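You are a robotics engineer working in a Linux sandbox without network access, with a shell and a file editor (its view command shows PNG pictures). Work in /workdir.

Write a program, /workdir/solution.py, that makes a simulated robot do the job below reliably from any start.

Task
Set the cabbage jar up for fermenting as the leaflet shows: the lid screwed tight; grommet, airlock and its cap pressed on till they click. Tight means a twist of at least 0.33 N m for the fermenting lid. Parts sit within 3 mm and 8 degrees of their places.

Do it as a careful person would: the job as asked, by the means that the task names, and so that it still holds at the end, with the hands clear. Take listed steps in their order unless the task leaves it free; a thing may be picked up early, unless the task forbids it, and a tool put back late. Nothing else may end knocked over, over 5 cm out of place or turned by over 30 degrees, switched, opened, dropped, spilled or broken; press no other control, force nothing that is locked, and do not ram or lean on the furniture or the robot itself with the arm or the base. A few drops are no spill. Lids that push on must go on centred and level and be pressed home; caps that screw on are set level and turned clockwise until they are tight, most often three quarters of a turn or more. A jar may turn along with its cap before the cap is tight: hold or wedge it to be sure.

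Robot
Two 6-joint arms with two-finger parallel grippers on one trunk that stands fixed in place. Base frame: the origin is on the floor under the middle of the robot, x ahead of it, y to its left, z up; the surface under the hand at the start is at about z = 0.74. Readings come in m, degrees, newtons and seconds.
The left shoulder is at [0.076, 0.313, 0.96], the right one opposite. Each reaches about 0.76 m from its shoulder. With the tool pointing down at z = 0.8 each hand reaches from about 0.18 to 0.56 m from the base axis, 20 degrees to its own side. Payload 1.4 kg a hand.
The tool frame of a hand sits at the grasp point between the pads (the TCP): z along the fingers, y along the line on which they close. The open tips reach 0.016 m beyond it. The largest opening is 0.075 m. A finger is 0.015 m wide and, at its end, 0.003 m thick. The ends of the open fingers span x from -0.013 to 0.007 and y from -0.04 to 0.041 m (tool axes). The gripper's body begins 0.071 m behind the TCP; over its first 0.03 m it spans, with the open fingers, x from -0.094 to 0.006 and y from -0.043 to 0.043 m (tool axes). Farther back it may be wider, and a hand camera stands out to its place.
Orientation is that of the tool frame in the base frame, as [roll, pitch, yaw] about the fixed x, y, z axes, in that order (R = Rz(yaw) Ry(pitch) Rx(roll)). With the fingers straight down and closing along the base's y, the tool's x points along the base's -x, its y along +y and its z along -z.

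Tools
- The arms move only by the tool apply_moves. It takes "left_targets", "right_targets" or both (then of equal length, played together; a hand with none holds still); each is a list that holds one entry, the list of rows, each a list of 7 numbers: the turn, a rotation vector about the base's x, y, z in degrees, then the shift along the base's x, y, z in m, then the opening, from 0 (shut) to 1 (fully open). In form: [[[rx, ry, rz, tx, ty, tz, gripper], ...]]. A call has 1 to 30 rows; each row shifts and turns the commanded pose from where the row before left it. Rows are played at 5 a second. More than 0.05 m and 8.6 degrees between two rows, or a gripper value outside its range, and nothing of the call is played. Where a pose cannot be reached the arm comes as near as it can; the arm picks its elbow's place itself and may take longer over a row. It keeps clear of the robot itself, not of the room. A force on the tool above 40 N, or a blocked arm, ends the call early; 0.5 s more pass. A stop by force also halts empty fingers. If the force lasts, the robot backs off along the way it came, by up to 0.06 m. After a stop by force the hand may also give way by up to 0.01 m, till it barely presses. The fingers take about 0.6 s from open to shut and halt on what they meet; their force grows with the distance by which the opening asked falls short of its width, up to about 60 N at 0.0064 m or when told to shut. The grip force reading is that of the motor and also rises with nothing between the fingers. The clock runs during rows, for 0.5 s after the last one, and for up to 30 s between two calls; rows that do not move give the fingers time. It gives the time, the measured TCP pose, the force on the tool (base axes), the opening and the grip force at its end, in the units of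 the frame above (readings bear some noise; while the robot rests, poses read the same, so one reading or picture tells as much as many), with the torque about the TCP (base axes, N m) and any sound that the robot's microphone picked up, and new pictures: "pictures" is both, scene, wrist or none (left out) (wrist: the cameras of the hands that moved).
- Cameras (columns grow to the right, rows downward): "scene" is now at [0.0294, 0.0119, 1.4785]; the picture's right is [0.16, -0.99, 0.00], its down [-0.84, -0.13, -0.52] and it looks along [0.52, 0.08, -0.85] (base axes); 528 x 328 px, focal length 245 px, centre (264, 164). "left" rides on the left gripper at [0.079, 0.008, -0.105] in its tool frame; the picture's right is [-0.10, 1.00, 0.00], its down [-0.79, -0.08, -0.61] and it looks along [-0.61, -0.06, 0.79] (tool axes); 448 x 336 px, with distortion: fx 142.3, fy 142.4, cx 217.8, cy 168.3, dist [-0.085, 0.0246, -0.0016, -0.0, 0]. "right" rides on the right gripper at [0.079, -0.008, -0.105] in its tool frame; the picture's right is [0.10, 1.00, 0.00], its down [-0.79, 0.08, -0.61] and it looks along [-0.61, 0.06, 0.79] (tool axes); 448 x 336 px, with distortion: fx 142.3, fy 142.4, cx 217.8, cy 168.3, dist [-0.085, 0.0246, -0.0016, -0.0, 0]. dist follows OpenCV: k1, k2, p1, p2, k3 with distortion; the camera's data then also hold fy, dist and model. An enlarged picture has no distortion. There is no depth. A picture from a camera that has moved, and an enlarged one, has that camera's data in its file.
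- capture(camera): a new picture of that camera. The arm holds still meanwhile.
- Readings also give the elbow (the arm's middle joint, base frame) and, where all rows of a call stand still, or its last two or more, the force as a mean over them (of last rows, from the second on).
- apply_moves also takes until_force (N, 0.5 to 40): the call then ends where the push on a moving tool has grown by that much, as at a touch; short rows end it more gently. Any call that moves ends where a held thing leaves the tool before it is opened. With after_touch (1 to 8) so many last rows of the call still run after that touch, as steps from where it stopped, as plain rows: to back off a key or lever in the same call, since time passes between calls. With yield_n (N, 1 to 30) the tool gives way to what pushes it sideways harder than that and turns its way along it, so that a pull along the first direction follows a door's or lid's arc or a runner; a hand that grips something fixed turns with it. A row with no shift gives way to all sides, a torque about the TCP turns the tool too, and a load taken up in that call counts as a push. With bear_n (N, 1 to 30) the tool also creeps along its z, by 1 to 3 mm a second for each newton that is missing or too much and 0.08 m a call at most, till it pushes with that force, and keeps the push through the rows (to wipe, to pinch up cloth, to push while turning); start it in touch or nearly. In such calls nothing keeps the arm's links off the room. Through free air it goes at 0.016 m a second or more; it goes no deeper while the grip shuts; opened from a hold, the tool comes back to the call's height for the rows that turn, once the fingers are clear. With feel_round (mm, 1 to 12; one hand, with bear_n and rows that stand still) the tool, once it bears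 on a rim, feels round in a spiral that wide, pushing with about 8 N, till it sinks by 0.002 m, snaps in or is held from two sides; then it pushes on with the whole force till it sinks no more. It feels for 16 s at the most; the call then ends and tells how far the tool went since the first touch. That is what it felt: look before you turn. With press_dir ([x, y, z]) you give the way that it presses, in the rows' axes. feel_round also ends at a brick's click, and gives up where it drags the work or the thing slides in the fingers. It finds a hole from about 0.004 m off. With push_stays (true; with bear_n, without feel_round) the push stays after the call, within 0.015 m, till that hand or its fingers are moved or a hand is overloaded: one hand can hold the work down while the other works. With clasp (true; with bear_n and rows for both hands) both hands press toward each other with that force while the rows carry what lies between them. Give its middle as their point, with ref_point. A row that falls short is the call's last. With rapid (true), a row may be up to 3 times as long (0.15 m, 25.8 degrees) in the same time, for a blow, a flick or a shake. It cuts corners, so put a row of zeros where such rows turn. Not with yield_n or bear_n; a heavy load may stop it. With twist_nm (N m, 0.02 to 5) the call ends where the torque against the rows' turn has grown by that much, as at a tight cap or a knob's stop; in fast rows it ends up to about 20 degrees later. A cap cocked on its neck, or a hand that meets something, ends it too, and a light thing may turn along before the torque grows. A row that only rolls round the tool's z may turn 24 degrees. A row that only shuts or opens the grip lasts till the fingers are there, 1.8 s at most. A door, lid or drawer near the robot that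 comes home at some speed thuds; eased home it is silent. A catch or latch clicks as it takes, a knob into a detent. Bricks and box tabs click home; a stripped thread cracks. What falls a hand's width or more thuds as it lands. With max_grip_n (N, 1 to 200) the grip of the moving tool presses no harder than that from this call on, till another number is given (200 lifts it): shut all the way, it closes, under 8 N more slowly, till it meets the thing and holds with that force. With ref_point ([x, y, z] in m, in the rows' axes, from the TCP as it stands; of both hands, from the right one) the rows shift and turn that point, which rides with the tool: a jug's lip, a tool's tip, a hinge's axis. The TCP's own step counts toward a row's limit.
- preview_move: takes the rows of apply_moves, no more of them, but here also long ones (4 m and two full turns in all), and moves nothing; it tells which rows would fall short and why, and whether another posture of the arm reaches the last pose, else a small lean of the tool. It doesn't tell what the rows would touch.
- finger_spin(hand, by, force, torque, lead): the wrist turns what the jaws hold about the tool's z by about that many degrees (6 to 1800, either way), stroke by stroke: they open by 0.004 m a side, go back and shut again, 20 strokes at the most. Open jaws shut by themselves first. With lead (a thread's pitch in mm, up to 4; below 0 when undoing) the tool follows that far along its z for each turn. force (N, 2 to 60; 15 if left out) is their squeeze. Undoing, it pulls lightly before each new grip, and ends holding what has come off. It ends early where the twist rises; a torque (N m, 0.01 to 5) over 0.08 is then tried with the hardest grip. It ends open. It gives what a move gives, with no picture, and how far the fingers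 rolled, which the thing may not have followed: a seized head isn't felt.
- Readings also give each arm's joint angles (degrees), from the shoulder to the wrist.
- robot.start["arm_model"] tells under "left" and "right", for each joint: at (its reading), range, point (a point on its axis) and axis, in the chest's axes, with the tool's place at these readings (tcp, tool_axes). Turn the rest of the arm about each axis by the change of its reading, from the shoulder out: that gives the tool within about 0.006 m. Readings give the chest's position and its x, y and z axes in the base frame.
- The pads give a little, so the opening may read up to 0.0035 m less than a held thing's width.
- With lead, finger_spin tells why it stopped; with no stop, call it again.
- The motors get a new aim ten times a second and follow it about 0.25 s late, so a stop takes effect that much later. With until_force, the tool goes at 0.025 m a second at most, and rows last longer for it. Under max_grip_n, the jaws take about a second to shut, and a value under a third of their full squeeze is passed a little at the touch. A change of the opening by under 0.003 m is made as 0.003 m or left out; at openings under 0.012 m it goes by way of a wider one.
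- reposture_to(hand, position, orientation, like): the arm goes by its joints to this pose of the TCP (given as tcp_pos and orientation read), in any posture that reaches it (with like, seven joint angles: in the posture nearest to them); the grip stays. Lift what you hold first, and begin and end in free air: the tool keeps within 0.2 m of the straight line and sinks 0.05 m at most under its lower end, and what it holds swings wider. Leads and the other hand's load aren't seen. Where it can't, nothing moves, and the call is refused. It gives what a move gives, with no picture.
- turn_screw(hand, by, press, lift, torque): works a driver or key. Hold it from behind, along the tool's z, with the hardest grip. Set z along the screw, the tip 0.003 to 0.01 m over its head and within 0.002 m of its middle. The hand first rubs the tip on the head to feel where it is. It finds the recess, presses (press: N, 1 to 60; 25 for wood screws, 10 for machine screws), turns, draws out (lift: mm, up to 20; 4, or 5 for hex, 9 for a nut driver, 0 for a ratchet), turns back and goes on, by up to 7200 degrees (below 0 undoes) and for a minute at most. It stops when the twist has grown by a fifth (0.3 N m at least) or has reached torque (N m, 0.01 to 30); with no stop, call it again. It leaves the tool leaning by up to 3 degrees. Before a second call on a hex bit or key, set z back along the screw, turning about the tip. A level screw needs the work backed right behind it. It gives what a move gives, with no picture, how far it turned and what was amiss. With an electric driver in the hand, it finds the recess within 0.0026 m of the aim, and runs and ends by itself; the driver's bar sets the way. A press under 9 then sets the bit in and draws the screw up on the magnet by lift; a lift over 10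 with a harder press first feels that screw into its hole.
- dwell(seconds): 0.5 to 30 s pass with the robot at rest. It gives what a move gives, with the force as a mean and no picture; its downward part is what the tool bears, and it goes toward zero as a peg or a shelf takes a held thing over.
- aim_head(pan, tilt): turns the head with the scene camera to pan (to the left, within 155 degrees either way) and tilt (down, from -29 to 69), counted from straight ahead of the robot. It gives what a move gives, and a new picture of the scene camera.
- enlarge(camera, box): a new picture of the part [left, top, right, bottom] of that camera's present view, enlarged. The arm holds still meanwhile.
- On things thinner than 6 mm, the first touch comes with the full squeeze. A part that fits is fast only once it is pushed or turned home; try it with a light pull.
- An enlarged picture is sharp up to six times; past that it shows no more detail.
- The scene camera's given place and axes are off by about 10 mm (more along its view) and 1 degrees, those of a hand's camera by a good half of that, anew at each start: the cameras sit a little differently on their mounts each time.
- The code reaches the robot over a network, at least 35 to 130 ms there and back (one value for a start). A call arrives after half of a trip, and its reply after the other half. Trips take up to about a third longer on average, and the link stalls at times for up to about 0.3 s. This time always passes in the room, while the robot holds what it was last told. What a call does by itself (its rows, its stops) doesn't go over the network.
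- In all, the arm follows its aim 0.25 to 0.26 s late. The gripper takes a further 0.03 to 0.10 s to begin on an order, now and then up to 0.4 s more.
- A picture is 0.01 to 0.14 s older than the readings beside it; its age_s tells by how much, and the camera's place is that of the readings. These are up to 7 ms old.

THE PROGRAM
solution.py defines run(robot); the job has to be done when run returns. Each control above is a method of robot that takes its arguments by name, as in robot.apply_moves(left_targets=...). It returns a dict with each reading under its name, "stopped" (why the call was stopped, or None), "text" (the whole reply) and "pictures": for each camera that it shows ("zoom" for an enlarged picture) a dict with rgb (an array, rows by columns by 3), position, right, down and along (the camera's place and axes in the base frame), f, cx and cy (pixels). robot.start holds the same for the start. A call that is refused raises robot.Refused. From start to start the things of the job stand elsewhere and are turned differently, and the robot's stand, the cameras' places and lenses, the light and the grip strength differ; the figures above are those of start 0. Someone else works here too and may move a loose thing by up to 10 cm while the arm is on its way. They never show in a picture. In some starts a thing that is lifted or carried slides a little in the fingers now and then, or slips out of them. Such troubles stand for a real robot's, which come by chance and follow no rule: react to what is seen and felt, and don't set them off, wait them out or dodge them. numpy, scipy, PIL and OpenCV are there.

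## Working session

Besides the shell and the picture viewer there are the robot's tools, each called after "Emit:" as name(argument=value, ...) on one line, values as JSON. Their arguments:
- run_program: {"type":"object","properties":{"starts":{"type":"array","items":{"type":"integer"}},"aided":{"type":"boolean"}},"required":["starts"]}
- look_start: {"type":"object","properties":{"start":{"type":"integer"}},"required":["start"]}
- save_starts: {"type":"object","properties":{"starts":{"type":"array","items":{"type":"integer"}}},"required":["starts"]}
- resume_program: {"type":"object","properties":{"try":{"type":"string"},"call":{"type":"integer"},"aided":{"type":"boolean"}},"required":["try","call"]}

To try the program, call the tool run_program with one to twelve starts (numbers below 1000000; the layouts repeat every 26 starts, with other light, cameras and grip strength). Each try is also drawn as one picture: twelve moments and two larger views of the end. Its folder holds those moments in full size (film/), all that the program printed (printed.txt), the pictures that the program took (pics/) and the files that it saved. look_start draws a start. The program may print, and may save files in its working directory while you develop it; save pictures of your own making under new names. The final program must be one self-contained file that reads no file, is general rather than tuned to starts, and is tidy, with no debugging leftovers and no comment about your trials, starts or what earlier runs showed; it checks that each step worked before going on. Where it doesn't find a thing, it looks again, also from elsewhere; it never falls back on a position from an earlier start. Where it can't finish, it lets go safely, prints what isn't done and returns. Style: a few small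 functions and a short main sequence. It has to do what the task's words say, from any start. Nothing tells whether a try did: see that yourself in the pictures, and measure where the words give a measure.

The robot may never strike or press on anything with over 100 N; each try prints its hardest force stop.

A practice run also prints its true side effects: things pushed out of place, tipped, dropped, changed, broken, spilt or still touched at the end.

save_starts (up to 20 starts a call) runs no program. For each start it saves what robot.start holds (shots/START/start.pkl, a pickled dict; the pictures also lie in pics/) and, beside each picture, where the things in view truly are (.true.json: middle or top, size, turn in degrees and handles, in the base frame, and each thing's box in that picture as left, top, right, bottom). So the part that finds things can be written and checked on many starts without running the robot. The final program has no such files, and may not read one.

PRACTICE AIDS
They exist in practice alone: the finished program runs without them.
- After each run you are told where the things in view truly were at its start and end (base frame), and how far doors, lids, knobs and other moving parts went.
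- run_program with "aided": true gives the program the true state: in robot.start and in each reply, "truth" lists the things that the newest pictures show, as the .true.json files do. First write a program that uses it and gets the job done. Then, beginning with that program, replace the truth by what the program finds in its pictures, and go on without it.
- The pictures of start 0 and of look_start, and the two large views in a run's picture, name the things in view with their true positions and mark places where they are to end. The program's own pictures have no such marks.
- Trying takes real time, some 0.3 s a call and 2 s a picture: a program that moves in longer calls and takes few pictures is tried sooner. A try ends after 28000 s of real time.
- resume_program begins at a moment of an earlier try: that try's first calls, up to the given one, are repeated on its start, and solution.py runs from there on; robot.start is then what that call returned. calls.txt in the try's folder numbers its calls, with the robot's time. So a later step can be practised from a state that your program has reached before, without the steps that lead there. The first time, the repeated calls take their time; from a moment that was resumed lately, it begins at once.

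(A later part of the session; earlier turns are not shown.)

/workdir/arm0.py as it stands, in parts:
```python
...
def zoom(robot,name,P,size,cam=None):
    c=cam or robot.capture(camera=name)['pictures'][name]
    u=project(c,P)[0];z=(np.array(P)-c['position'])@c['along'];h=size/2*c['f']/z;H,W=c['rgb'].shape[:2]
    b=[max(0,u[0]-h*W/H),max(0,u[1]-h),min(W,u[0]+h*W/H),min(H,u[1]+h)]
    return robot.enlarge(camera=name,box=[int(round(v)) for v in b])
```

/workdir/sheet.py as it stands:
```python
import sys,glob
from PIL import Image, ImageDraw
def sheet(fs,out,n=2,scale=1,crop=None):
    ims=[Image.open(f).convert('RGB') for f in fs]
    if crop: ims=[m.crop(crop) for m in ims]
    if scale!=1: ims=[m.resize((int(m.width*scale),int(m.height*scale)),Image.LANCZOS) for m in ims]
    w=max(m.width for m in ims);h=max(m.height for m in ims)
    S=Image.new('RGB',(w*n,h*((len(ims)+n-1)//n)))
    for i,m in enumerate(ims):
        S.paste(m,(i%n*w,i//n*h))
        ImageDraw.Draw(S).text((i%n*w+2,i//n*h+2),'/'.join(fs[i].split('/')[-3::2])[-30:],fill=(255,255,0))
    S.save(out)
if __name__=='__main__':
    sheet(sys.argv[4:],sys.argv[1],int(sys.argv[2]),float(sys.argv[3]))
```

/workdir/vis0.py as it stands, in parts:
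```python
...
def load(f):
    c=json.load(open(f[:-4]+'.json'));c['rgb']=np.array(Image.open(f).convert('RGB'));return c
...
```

```bash
cd /workdir && head -c 7500 runs/009_start0/printed.txt | cut -c1-420
```

```text
reposture t: 1.6
left_tcp_pos: [0.2405, 0.4859, 1.0277]
left_orientation: [179.0, -0.7, -179.2]
left_contact_force: [-0.2, -0.1, 0.6]
left_wrist_torque: [-0.01, 0.0, -0.04]
left_width: 0.0749
left_finger_force: 0.0
left_joint angles: [-39.0, 5.1, 0.0, 88.5, 86.3, 91.2, -38.1]
left_elbow: [0.094, 0.327, 1.2231]
right_tcp_pos: [0.2779, -0.0582, 0.794]
right_orientation: [179.1, 0.0, -133.4]
right_contact_force: [0.5, 0.7, 0.3]
right_wrist_torque: [-0.02, 0.05, 0.02]
right_width: 0.0749
right_finger_force: 0.0
right_joint angles: [47.4, 33.1, 0.0, 106.3, 40.6, 89.1, 0.9]
right_elbow: [0.1709, -0.1791, 1.1809]
chest position: [0.0001, 0.0003, 0.96]
chest axes: [[1.0, 0.0001, 0.0], [-0.0001, 1.0, 0.0], [0.0, 0.0, 1.0]]
head pan, tilt: [9.0, 58.5] [ 0.22 -1.17 -0.51  1.68 -0.89 -1.34]
{'stopped': None, 'text': 'every row is in reach', 'every row is in reach': '', 'pictures': {}}
still t 3.3 p [279.  -56.  793.4] dq [ 0.3 -1.2 -0.5  1.1 -0.9 -0.6] f [-0.1  0.1  0.4] tq [-0.01, 0.02, 0.03] None | t: 3.3
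touch t 5.9 p [280.2 -53.3 756.6] dq [ 0.4  4.2  0.6 -5.6 -1.  -0.6] f [-0.1  0.2  6.4] tq [-0.04, -0.03, -0.02] stopped in row 10 (right hand): the force on the tool changed by as much as was asked; the commanded pose now lies on the row's line, as far along as the tool got | t: 5.9
t: 5.9
left_tcp_pos: [0.2406, 0.4857, 1.0277]
left_orientation: [179.0, -0.7, -179.2]
left_contact_force: [0.3, -0.1, -0.6]
left_wrist_torque: [-0.01, 0.01, 0.02]
left_width: 0.0749
left_finger_force: 0.1
left_joint angles: [-38.9, 5.1, 0.0, 88.5, 86.3, 91.2, -38.1]
left_elbow: [0.094, 0.327, 1.2231]
right_tcp_pos: [0.2802, -0.0533, 0.7566]
right_orientation: [179.0, 0.8, -134.0]
right_contact_force: [-0.1, 0.2, 6.4]
right_wrist_torque: [-0.04, -0.03, -0.02]
right_width: 0.0
right_finger_force: 45.5
right_joint angles: [47.6, 38.5, 0.0, 107.4, 33.3, 89.0, 1.6]
right_elbow: [0.184, -0.1638, 1.1672]
right joints allow a turn about the tool's z of: [120.0, -120.0]
chest position: [0.0, 0.0002, 0.96]
chest axes: [[1.0, 0.0, 0.0001], [0.0, 1.0, 0.0], [-0.0001, 0.0, 1.0]]
head pan, tilt: [9.0, 58.5]
stopped in row 10 (right hand): the force on the tool changed by as much as was asked; the commanded pose now lies on the row's line, as far along as the tool got
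still t 7.1 p [280.2 -53.3 756.6] dq [ 0.4  4.2  0.6 -5.6 -1.  -0.6] f [0.1 0.8 6. ] tq [-0.03, -0.05, 0.0] None | t: 7.1
push5 t 8.5 p [280.3 -53.2 756.4] dq [ 0.4  4.2  0.6 -5.6 -1.  -0.6] f [-1.4  0.6  5.5] tq [-0.02, -0.01, -0.01] None | t: 8.5
push5 t 9.8 p [280.2 -53.2 756.2] dq [ 0.4  4.3  0.7 -5.7 -1.  -0.6] f [-1.2  0.6  6.2] tq [-0.04, 0.04, 0.0] None | t: 9.8
push5 t 11.2 p [280.2 -53.2 755.9] dq [ 0.4  4.3  0.6 -5.7 -1.  -0.6] f [-2.2 -0.7  7.7] tq [-0.04, 0.02, 0.02] None | t: 11.2
push5 t 12.6 p [280.1 -53.2 755.7] dq [ 0.4  4.4  0.6 -5.7 -1.  -0.6] f [-1.  -0.6  9.2] tq [-0.04, 0.02, 0.0] None | t: 12.6
up20 t 14.2 p [280.1 -53.3 756.5] dq [ 0.4  4.2  0.6 -5.6 -1.  -0.6] f [0.6 0.5 5.6] tq [-0.01, -0.02, 0.01] None | t: 14.2
up20 t 15.8 p [275.5 -58.6 762.9] dq [ 0.3  3.4  0.6 -3.2 -1.  -0.7] f [-0.5  0.6 -1.4] tq [0.04, -0.01, 0.01] None | t: 15.8
dn20 t 17.4 p [278.9 -54.5 760.9] dq [ 0.4  3.5  0.6 -4.6 -1.  -0.6] f [-0.2  0.1  0.1] tq [-0.03, 0.04, -0.02] None | t: 17.4
bear10 t 22.0 p [280.7 -52.4 755.6] dq [ 0.4  4.3  0.6 -5.9 -1.  -0.6] f [-0.8 -2.3 12.2] tq [-0.04, 0.07, 0.02] None | t: 22.0
t: 22.0
left_tcp_pos: [0.2406, 0.4858, 1.0277]
left_orientation: [179.0, -0.7, -179.2]
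left_contact_force: [0.7, -0.8, 0.1]
left_mean force: [-0.12, 0.12, -0.05]
left_wrist_torque: [0.01, 0.01, -0.03]
left_width: 0.0749
left_finger_force: 0.1
left_joint angles: [-38.9, 5.1, 0.0, 88.5, 86.3, 91.2, -38.1]
left_elbow: [0.094, 0.327, 1.2231]
right_tcp_pos: [0.2807, -0.0524, 0.7556]
right_orientation: [179.0, 1.0, -134.0]
right_contact_force: [-0.8, -2.3, 12.2]
right_mean force: [-0.57, -1.22, 9.08]
right_wrist_torque: [-0.04, 0.07, 0.02]
right_width: 0.0
right_finger_force: 46.2
right_joint angles: [47.6, 38.6, 0.0, 107.4, 33.0, 89.0, 1.6]
right_elbow: [0.1852, -0.164, 1.1661]
right joints allow a turn about the tool's z of: [120.0, -120.0]
chest position: [0.0, 0.0002, 0.96]
chest axes: [[1.0, 0.0, 0.0001], [0.0, 1.0, 0.0], [-0.0001, 0.0, 1.0]]
head pan, tilt: [9.0, 58.5]
still t 23.1 p [280.7 -52.4 755.6] dq [ 0.4  4.3  0.6 -5.9 -1.  -0.6] f [-0.9 -1.3 12. ] tq [-0.02, 0.02, 0.0] None | t: 23.1
bear25 t 27.7 p [280.9 -52.2 754.7] dq [ 0.4  5.1 -0.4 -5.  -0.9 -0.6] f [-2.  -2.1 25.9] tq [-0.08, 0.05, 0.01] None | t: 27.7
still t 28.9 p [280.9 -52.2 754.7] dq [ 0.4  5.1 -0.4 -5.  -0.9 -0.6] f [-1.7 -2.8 25.5] tq [-0.12, 0.06, 0.03] None | t: 28.9
bear25 dir stay t 33.5 p [280.9 -52.2 754.7] dq [ 0.4  5.1 -0.4 -5.  -0.9 -0.6] f [-1.8 -2.6 26.2] tq [-0.13, 0.09, -0.01] None | t: 33.5
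still t 34.7 p [280.9 -52.2 754.7] dq [ 0.4  5.1 -0.4 -5.  -0.9 -0.6] f [-1.9 -2.8 26.2] tq [-0.09, 0.07, 0.0] None | t: 34.7
up20 t 36.3 p [280.6 -52.  755.4] dq [ 0.5  5.  -0.3 -4.9 -1.  -0.6] f [-1.1  0.2 17.3] tq [-0.07, 0.02, -0.01] None | t: 36.3
up20 t 37.9 p [280.7 -52.1 756.4] dq [ 0.4  4.8 -0.4 -4.7 -1.  -0.6] f [0.4 1.1 6.7] tq [-0.02, 0.01, 0.01] None | t: 37.9
reposture  [ 0.09  1.39 -1.22  2.35 -1.3  -0.77]
still t 40.0 p [274.9 -60.7 780.1] dq [ 0.   1.4 -0.7  1.1 -1.3 -0.8] f [ 1.6  1.  -1.2] tq [-0.03, 0.06, 0.03] None | t: 40.0
touch t 42.6 p [279.6 -54.  756.2] dq [ 0.1  4.8  1.  -6.4 -1.4 -0.8] f [-0.7  0.9  6.3] tq [-0.05, 0.01, 0.03] stopped in row 10 (right hand): the force on the tool changed by as much as was asked; the commanded pose now lies on the row's line, as far along as the tool got | t: 42.6
still t 43.8 p [279.6 -54.  756.2] dq [ 0.1  4.8  1.  -6.4 -1.4 -0.8] f [-1.8 -0.5  6.1] tq [-0.01, 0.01, 0.02] None | t: 43.8
push5 t 45.2 p [279.6 -54.1 756. ] dq [ 0.1  4.8  1.  -6.5 -1.4 -0.8] f [-1.9 -0.2  6.4] tq [-0.06, 0.0, 0.03] None | t: 45.2
push5 t 46.5 p [279.5 -54.  755.7] dq [ 0.2  4.9  1.  -6.5 -1.4 -0.7] f [-2.4 -1.   7.1] tq [-0.07, 0.02, 0.01] None | t: 46.5
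push5 t 47.9 p [279.2 -53.9 755.5] dq [ 0.2  4.9  1.  -6.5 -1.4 -0.8] f [-1.6 -1.9  9.7] tq [-0.06, 0.06, 0.0] None | t: 47.9
push5 t 49.3 p [279.6 -54.2 755.3] dq [ 0.1  4.9  1.  -6.6 -1.4 -0.8] f [-2.1 -2.9 11.4] tq [-0.05, 0.09, -0.03] None | t: 49.3
up20 t 50.9 p [279.8 -54.2 756.2] dq [ 0.1  4.8  1.  -6.4 -1.4 -0.8] f [-1.6  0.   6.6] tq [-0.04, -0.06, 0.0] None | t: 50.9
up20 t 52.5 p [275.2 -59.  764.4] dq [ 0.1  3.3  1.  -3.6 -1.4 -0.8] f [ 0.2  0.  -0.8] tq [0.03, -0.02, -0.01] None | t: 52.5
dn20 t 54.1 p [279.6 -54.2 763. ] dq [ 0.1  3.5  1.  -5.4 -1.4 -0.8] f [-0.7 -0.4  1.1] tq [0.0, 0.0, 0.0] None | t: 54.1
bear10 t 58.6 p [278.7 -54.6 755.6] dq [ 0.2  4.9  1.  -6.3 -1.4 -0.7] f [-2.9 -3.  10.3] tq [-0.01, 0.03, 0.01] None | t: 58.6
still t 59.8 p [278.7 -54.6 755.6] dq [ 0.2  4.9  1.  -6.3 -1.4 -0.7] f [-1.9 -3.8 10.4] tq [-0.05, 0.01, 0.0] None | t: 59.8
bear25 t 64.4 p [278.9 -54.3 754.6] dq [ 0.2  5.8 -0.3 -4.8 -1.4 -0.8] f [-4.6 -5.3 25.1] tq [-0.09, 0.07, 0.0] None | t: 64.4
still t 65.6 p [278.9 -54.3 754.6] dq [ 0.2  5.8 -0.3 -4.8 -1.4 -0.8] f [-4.2 -5.  25.3] tq [-0.08, 0.1, 0.02] None | t: 65.6
bear25 dir stay t 70.2 p [279.  -54.3 754.7] dq [ 0.2  5.9 -0.4 -4.7 -1.4 -0.8] f [-5.1 -4.2 25.7] tq [-0.09, 0.06, 0.01] None | t: 70.2
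still t 71.4 p [279.  -54.3 754.7] dq [ 0.2  5.9 -0.4 -4.7 -1.4 -0.8] f [-4.4 -5.3 25.5] tq [-0.1, 0.06, -0.01] None | t: 71.4
up20 t 73.0 p [279.1 -54.5 755.8] dq [ 0.2  5.6 -0.4 -4.6 -1.4 -0.7] f [-2.1 -0.8 15.6]
```

```bash
cd /workdir && ls runs/004_start0/pics/*.png runs/006_start0/pics/*.png | sed 's/.*start0\/pics\///' | tr '\n' ' '; python - <<'E'
import glob
from sheet import sheet
fs=sorted(glob.glob('runs/004_start0/pics/*zoom.png'))+sorted(glob.glob('runs/006_start0/pics/*zoom.png'))
sheet(fs,'pics/a.png',6,0.5)
E
```

```text
000_left.png 000_right.png 000_scene.png 002_left.png 003_zoom.png 004_left.png 006_zoom.png 009_left.png 011_zoom.png 012_left.png 013_zoom.png 017_left.png 018_zoom.png 019_left.png 020_zoom.png 024_left.png 025_zoom.png 026_left.png 027_zoom.png 033_right.png 034_zoom.png 035_right.png 036_zoom.png 040_right.png 041_zoom.png 042_right.png 043_zoom.png 047_right.png 048_zoom.png 049_right.png 051_zoom.png 054_right.png 056_zoom.png 057_right.png 058_zoom.png 000_left.png 000_right.png 000_scene.png 041_left.png 043_zoom.png 044_left.png 045_zoom.png 046_left.png 047_zoom.png 048_left.png 050_zoom.png 099_right.png 100_zoom.png 101_left.png 102_zoom.png 104_right.png 105_zoom.png 106_left.png 107_zoom.png 110_right.png 111_zoom.png 113_right.png 114_zoom.png 117_right.png 118_zoom.png 119_scene.png 120_zoom.png 
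```

View /workdir/pics/a.png

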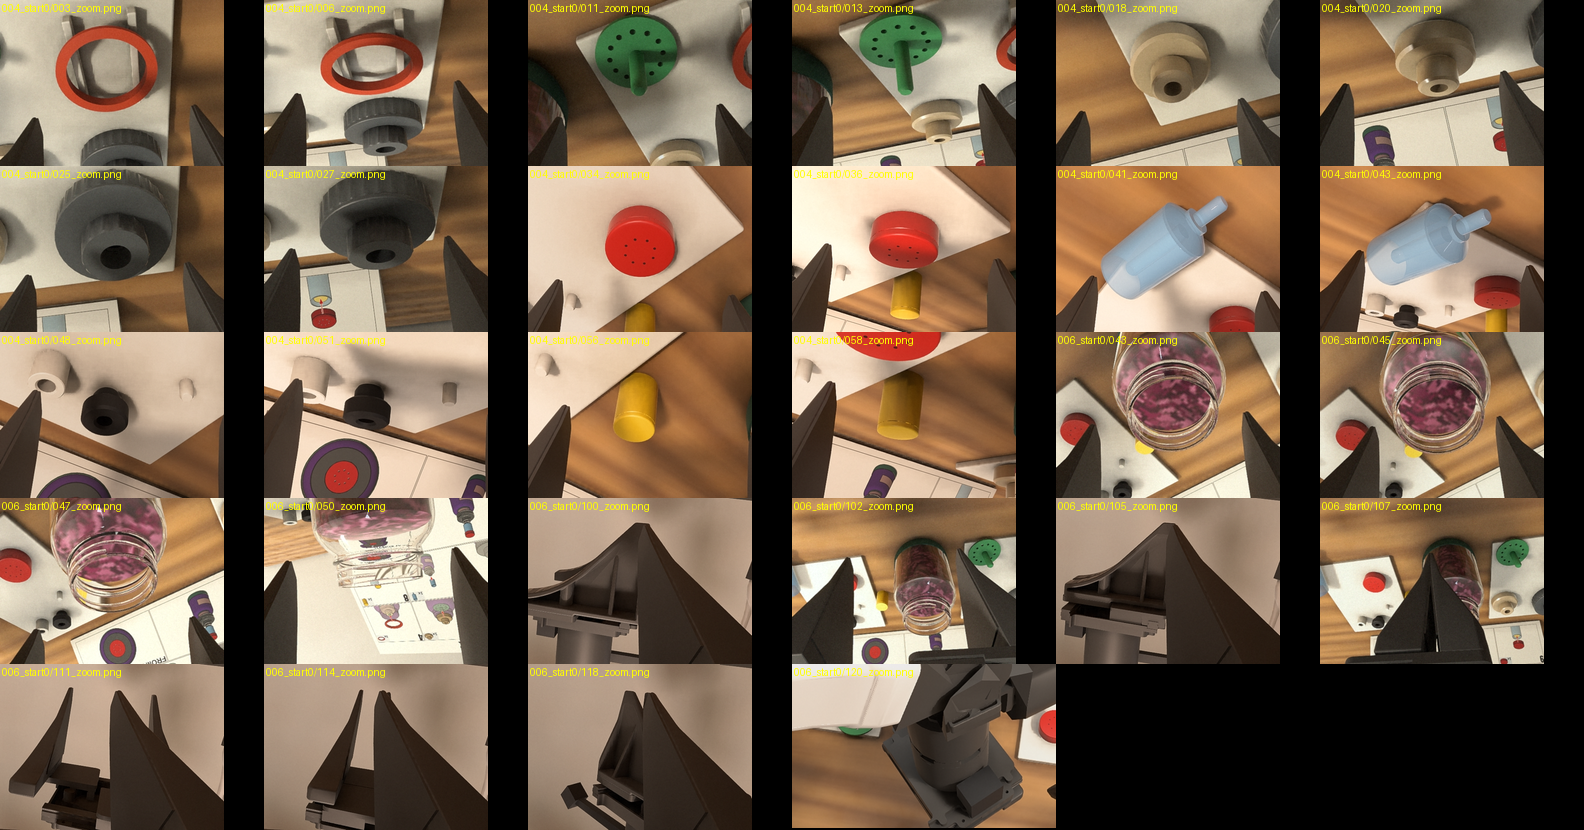

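```bash
cd /workdir && python - <<'E'
from PIL import Image
import numpy as np
f=lambda n:Image.open(f'runs/006_start0/pics/{n}_zoom.png').convert('RGB')
ims=[f(n).rotate(180).resize((784,588),Image.LANCZOS) for n in('043','047','050','105')]
ims=[np.array(i) for i in ims]
Image.fromarray(np.vstack([np.hstack(ims[:2]),np.hstack(ims[2:])])).save('pics/a.png')
E
```

```text
(no output)
```

View /workdir/pics/a.png

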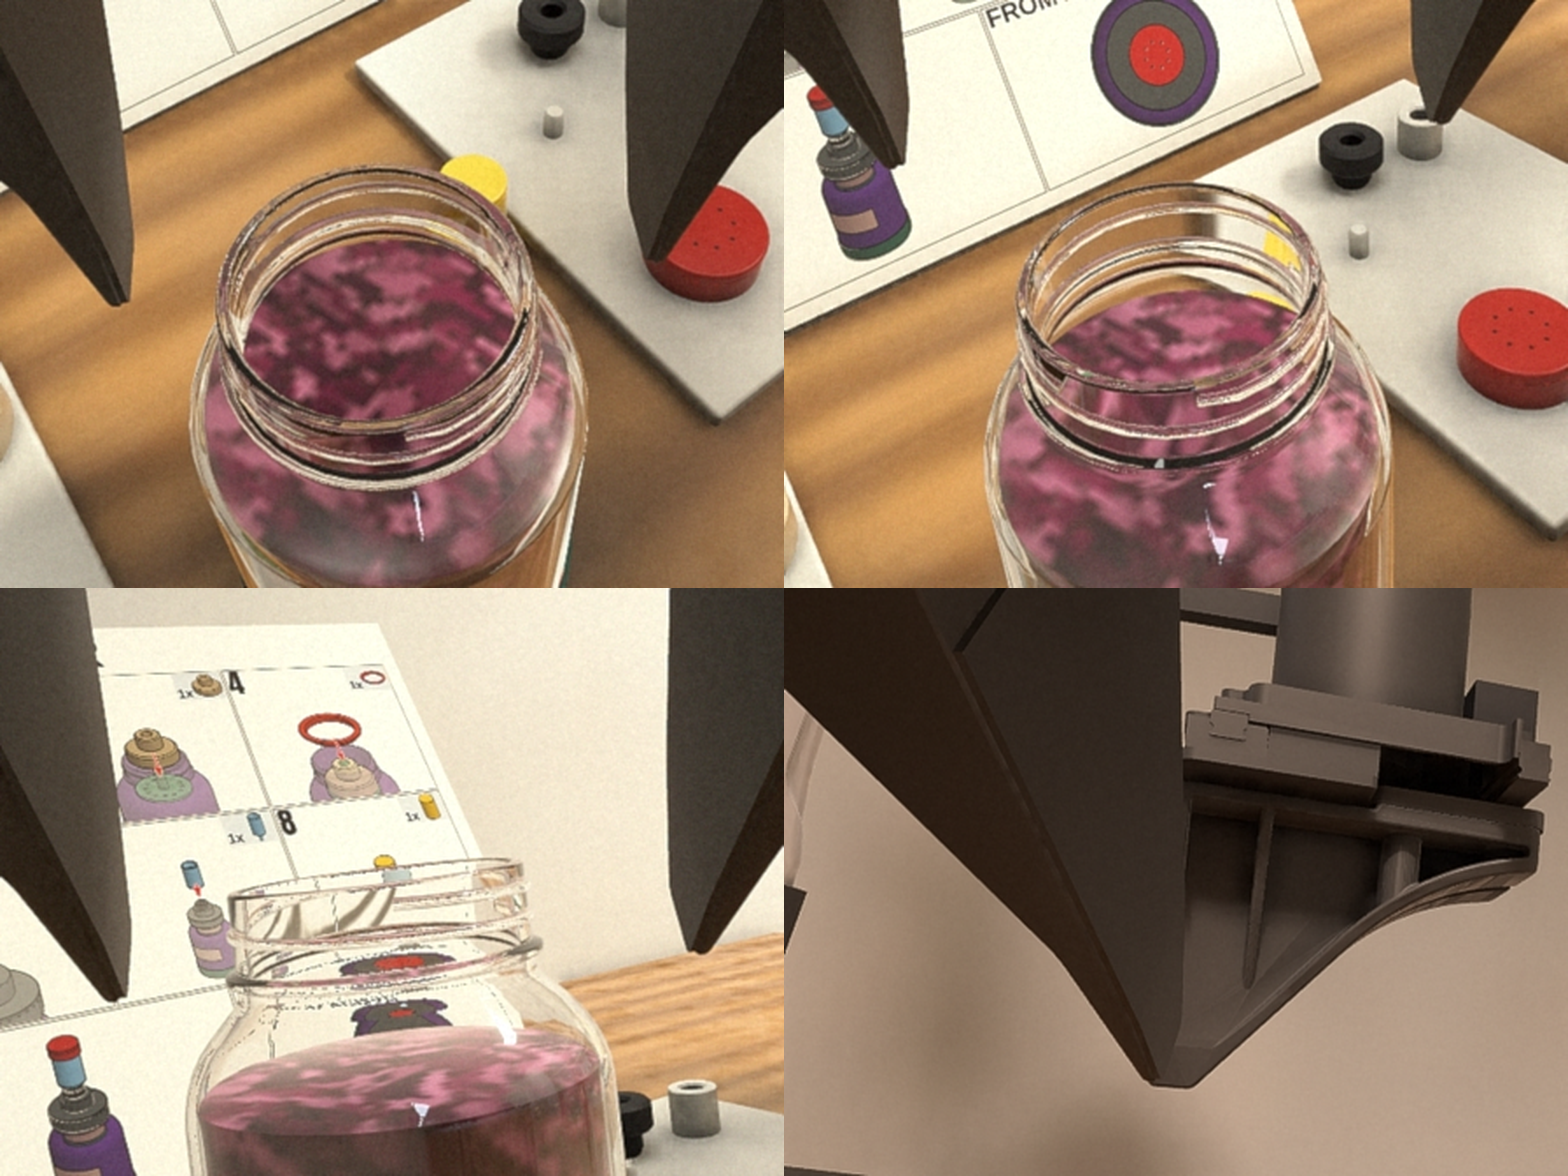

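```bash
cd /workdir && python - <<'E'
import pickle,numpy as np,glob
st=pickle.load(open('shots/0/start.pkl','rb'))
m=st['arm_model']['right']
for k in m: print(k,np.round(m[k],3).tolist())
T=pickle.load(open('runs/007_start2/T.pkl','rb'))
for n,t in T.items():
    if 'plug' not in n: print(t)
print([k for k in st if k!='arm_model'])
print({k:(v if k!='rgb' else 0) for k,v in st['pictures']['left'].items()})
E
```

```text
at [-27.19, 6.19, 0.0, 93.67, 81.45, 89.5, -26.41]
range [[-148.0, 173.0], [-88.0, 118.0], [0.0, 0.0], [2.0, 175.0], [-88.0, 88.0], [2.0, 178.0], [-118.0, 118.0]]
point [[0.06, -0.3, -0.041], [0.078, -0.309, 0.0], [0.078, -0.309, 0.0], [0.103, -0.322, 0.262], [0.327, -0.437, 0.28], [0.361, -0.454, 0.205], [0.325, -0.436, 0.17]]
axis [[0.0, 0.0, 1.0], [0.457, 0.89, 0.0], [0.0, 0.0, 0.0], [0.457, 0.89, 0.0], [0.457, 0.89, 0.0], [-0.889, 0.457, 0.023], [-0.016, 0.018, -1.0]]Traceback (most recent call last):
  File "<stdin>", line 4, in <module>
    return _wrapfunc(a, 'round', decimals=decimals, out=out)
    return _wrapit(obj, method, *args, **kwds)
    result = getattr(arr, method)(*args, **kwds)
numpy._core._exceptions._UFuncOutputCastingError: Cannot cast ufunc 'multiply' output from dtype('float64') to dtype('bool') with casting rule 'same_kind'
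```

```bash
cd /workdir && python - <<'E'
import pickle,numpy as np,glob
st=pickle.load(open('shots/0/start.pkl','rb'))
m=st['arm_model']['right']
print({k:m[k] for k in list(m)[4:]})
T=pickle.load(open('runs/007_start2/T.pkl','rb'))
for n,t in T.items():
    if 'plug' not in n and 'airlock b' in n or 'board' in n or 'lea' in n: print(t)
print(list(T))
print([k for k in st if k!='arm_model'])
print({k:(v if k!='rgb' else 0) for k,v in st['pictures']['left'].items()})
E
cat > geo.py <<'E'
"""Sets the cabbage jar up for fermenting, in the order of the leaflet."""
from dataclasses import dataclass

import cv2
import numpy as np
from numpy.linalg import inv, norm, solve
from scipy.spatial.transform import Rotation

MM = 0.001
DEG = np.pi / 180
UP = np.array([0.0, 0.0, 1.0])
TABLE = 0.74
BOARD = TABLE + 8 * MM
RANDOM = np.random.default_rng(0)


class Setback(Exception):
    """A step did not work out and may be tried afresh."""


# ---------------------------------------------------------------- geometry

def unit(v):
    return v / (norm(v, axis=-1, keepdims=True) + 1e-12)


def pose(shift=(0, 0, 0), turn=(0, 0, 0)):
    """4 x 4 poses from shifts and rotation vectors."""
    shift, turn = np.broadcast_arrays(np.array(shift, float), np.array(turn, float))
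    T = np.zeros(shift.shape[:-1] + (4, 4))
    T[..., :3, :3] = Rotation.from_rotvec(np.array(turn).reshape(-1, 3)).as_matrix().reshape(T[..., :3, :3].shape)
    T[..., :3, 3], T[..., 3, 3] = shift, 1
    return T


def twist(A, B):
    """Shift and turn, in base axes, that take pose A to pose B."""
    R = B[..., :3, :3] @ A[..., :3, :3].swapaxes(-1, -2)
    turn = Rotation.from_matrix(R.reshape(-1, 3, 3)).as_rotvec().reshape(R.shape[:-1])
    return np.concatenate([B[..., :3, 3] - A[..., :3, 3], turn], -1)


def nudged(T, change):
    result = pose(turn=change[3:]) @ T
    result[:3, 3] = T[:3, 3] + change[:3]
    return result


def lever(offset):
    """Carries a twist from one point of a body to another."""
    A = np.eye(6)
    A[:3, 3:] = np.cross(offset, np.eye(3))
    return A


def moved(T, points):
    return points @ T[..., :3, :3].swapaxes(-1, -2) + T[..., None, :3, 3]


def raised(T, height):
    return pose(UP * height) @ T


def leaning(tilt, heading):
    """Turn that leans the z axis by tilt toward heading."""
    return pose(turn=np.multiply.outer(heading, UP)) @ pose(turn=np.multiply.outer(tilt, [0, 1, 0]))


def tilt_of(T):
    return np.arccos(np.clip(T[..., 2, 2], -1, 1))


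def spread(across, height, tilt):
    return np.diag([across, across, height, tilt, tilt, tilt]) ** 2


class Shape:
    """A body of revolution, from its outline as (radius, height) in mm, anticlockwise."""
    GRID, BORDER = 0.25 * MM, 120

    def __init__(self, *outline):
        self.outline = np.array(outline) * MM
        self.radius, self.height = self.outline.max(0)
        self.middle = UP * self.height / 2
        along = unit(np.roll(self.outline, -1, 0) - self.outline)
        self.normals = np.c_[along[:, 1], -along[:, 0]]
        solid = np.zeros((int(self.height / self.GRID) + 2 * self.BORDER, int(self.radius / self.GRID) + self.BORDER), np.uint8)
        cv2.fillPoly(solid, [np.round(self.outline / self.GRID + [0, self.BORDER]).astype(np.int32)], 1)
        self.field = (cv2.distanceTransform(1 - solid, cv2.DIST_L2, 5) - cv2.distanceTransform(solid, cv2.DIST_L2, 5)) * self.GRID
        angle = np.linspace(0, 2 * np.pi, 25)
        r, z = self.outline[:, :1], self.outline[:, 1:]
        self.mesh = np.stack([r * np.cos(angle), r * np.sin(angle), z + 0 * angle], -1)
        self.points = self.mesh[:, :-1:2].reshape(-1, 3)

    def distance(self, points):
        cell = np.stack([points[..., 2] / self.GRID + self.BORDER, np.hypot(points[..., 0], points[..., 1]) / self.GRID], -1)
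        inside = np.clip(cell, 0, np.array(self.field.shape) - 1)
        i = (inside + 0.5).astype(int)
        return self.field[i[..., 0], i[..., 1]] + norm(cell - inside, axis=-1) * self.GRID

    def resting(self, turn, middle, floor):
        """Pose with the given turn, over the given middle, on a level floor."""
        T = pose(middle) @ turn @ pose(-self.middle)
        return raised(T, floor - moved(T, self.points)[:, 2].min())

    def edges(self, eye, step):
        """Points, tangents and weights of the outlines and creases seen from eye."""
        reach, bearing = np.hypot(*eye[:2]), np.arctan2(eye[1], eye[0])
        rows = []
        for i, (r, z) in enumerate(self.outline):
            if r == 0:
                continue
            before, after = self.normals[i - 1], self.normals[i]
            angle = np.linspace(0, 2 * np.pi, int(max(12, 2 * np.pi * r / step)), endpoint=False)
            a, b = (n[0] * (reach * np.cos(angle - bearing) - r) + n[1] * (eye[2] - z) > 0 for n in (before, after))
            convex = before[0] * after[1] > before[1] * after[0]
            weight = np.where(a & b, 0.4 * (before @ after < 0.8), (a ^ b) & convex)
            rows.append(np.stack(np.broadcast_arrays(r, z, angle, 0, 1, 0, weight, i, 0), 1)[weight > 0])
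            dr, dz = self.outline[(i + 1) % len(self.outline)] - (r, z)
            graze = (r - after[1] * (eye[2] - z) / after[0]) / reach if after[0] > 0.05 else 1
            if abs(graze) < 1:
                t = np.arange(0.5, max(1, np.hypot(dr, dz) / step)) / max(1, np.hypot(dr, dz) / step)
                rows += [np.stack(np.broadcast_arrays(r + t * dr, z + t * dz, bearing + side * np.arccos(graze), dr, 0, dz, 1, i, t), 1)
                         for side in (-1, 1)]
        self.rows = np.vstack(rows)
        r, z, angle, dr, around, dz, weight = self.rows.T[:7]
        cos, sin = np.cos(angle), np.sin(angle)
        points = np.c_[r * cos, r * sin, z]
        tangents = unit(np.c_[dr * cos - around * sin, dr * sin + around * cos, dz])
        run = 0.8 * MM + 2 * np.hypot(self.radius, self.height / 2) * np.linspace(0, 1, 60)[:, None] ** 1.5
        seen = self.distance(points[:, None] + run * unit(eye - points)[:, None]).min(1) > -0.4 * MM
        self.rows = self.rows[seen]
        return points[seen], tangents[seen], weight[seen]

E
```

```text
{'slides': [False, False, False, False, False, False, False], 'tcp': [0.2787, -0.4328, 0.0401], 'tool_axes': [[-0.9998, 0.0137, 0.0167], [0.014, 0.9997, 0.018], [-0.0165, 0.0183, -0.9997]]}
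{'name': 'airlock body', 'centre': [0.641, -0.186, 0.757], 'size': [0.036, 0.036, 0.084], 'yaw': -110.0, 'tilt': 90, 'foot_top_z': [0.735, 0.779]}
['cabbage jar', 'press disc', 'stoneware weight', 'sealing ring', 'airlock float', 'fermenting lid', 'rubber grommet', 'airlock body', 'airlock cap', 'green hose plug', 'red hose plug', 'black hose plug', 'yellow hose plug']
['stopped', 'text', 't', 'left_tcp_pos', 'left_orientation', 'left_contact_force', 'left_wrist_torque', 'left_width', 'left_finger_force', 'left_joint angles', 'left_elbow', 'right_tcp_pos', 'right_orientation', 'right_contact_force', 'right_wrist_torque', 'right_width', 'right_finger_force', 'right_joint angles', 'right_elbow', 'chest position', 'chest axes', 'head pan, tilt', 'pictures']
{'position': array([0.1615, 0.4904, 1.1325]), 'right': array([0.0817, 0.9965, 0.0156]), 'down': array([ 0.7964, -0.0746,  0.6002]), 'along': array([ 0.5993, -0.0366, -0.7997]), 'f': 142.3, 'cx': 217.8, 'cy': 168.3, 'fy': 142.4, 'dist': array([-0.085 ,  0.0246, -0.0016, -0.    ,  0.    ]), 'model': 'radial', 'age_s': 0.038, 'rgb': 0}
```

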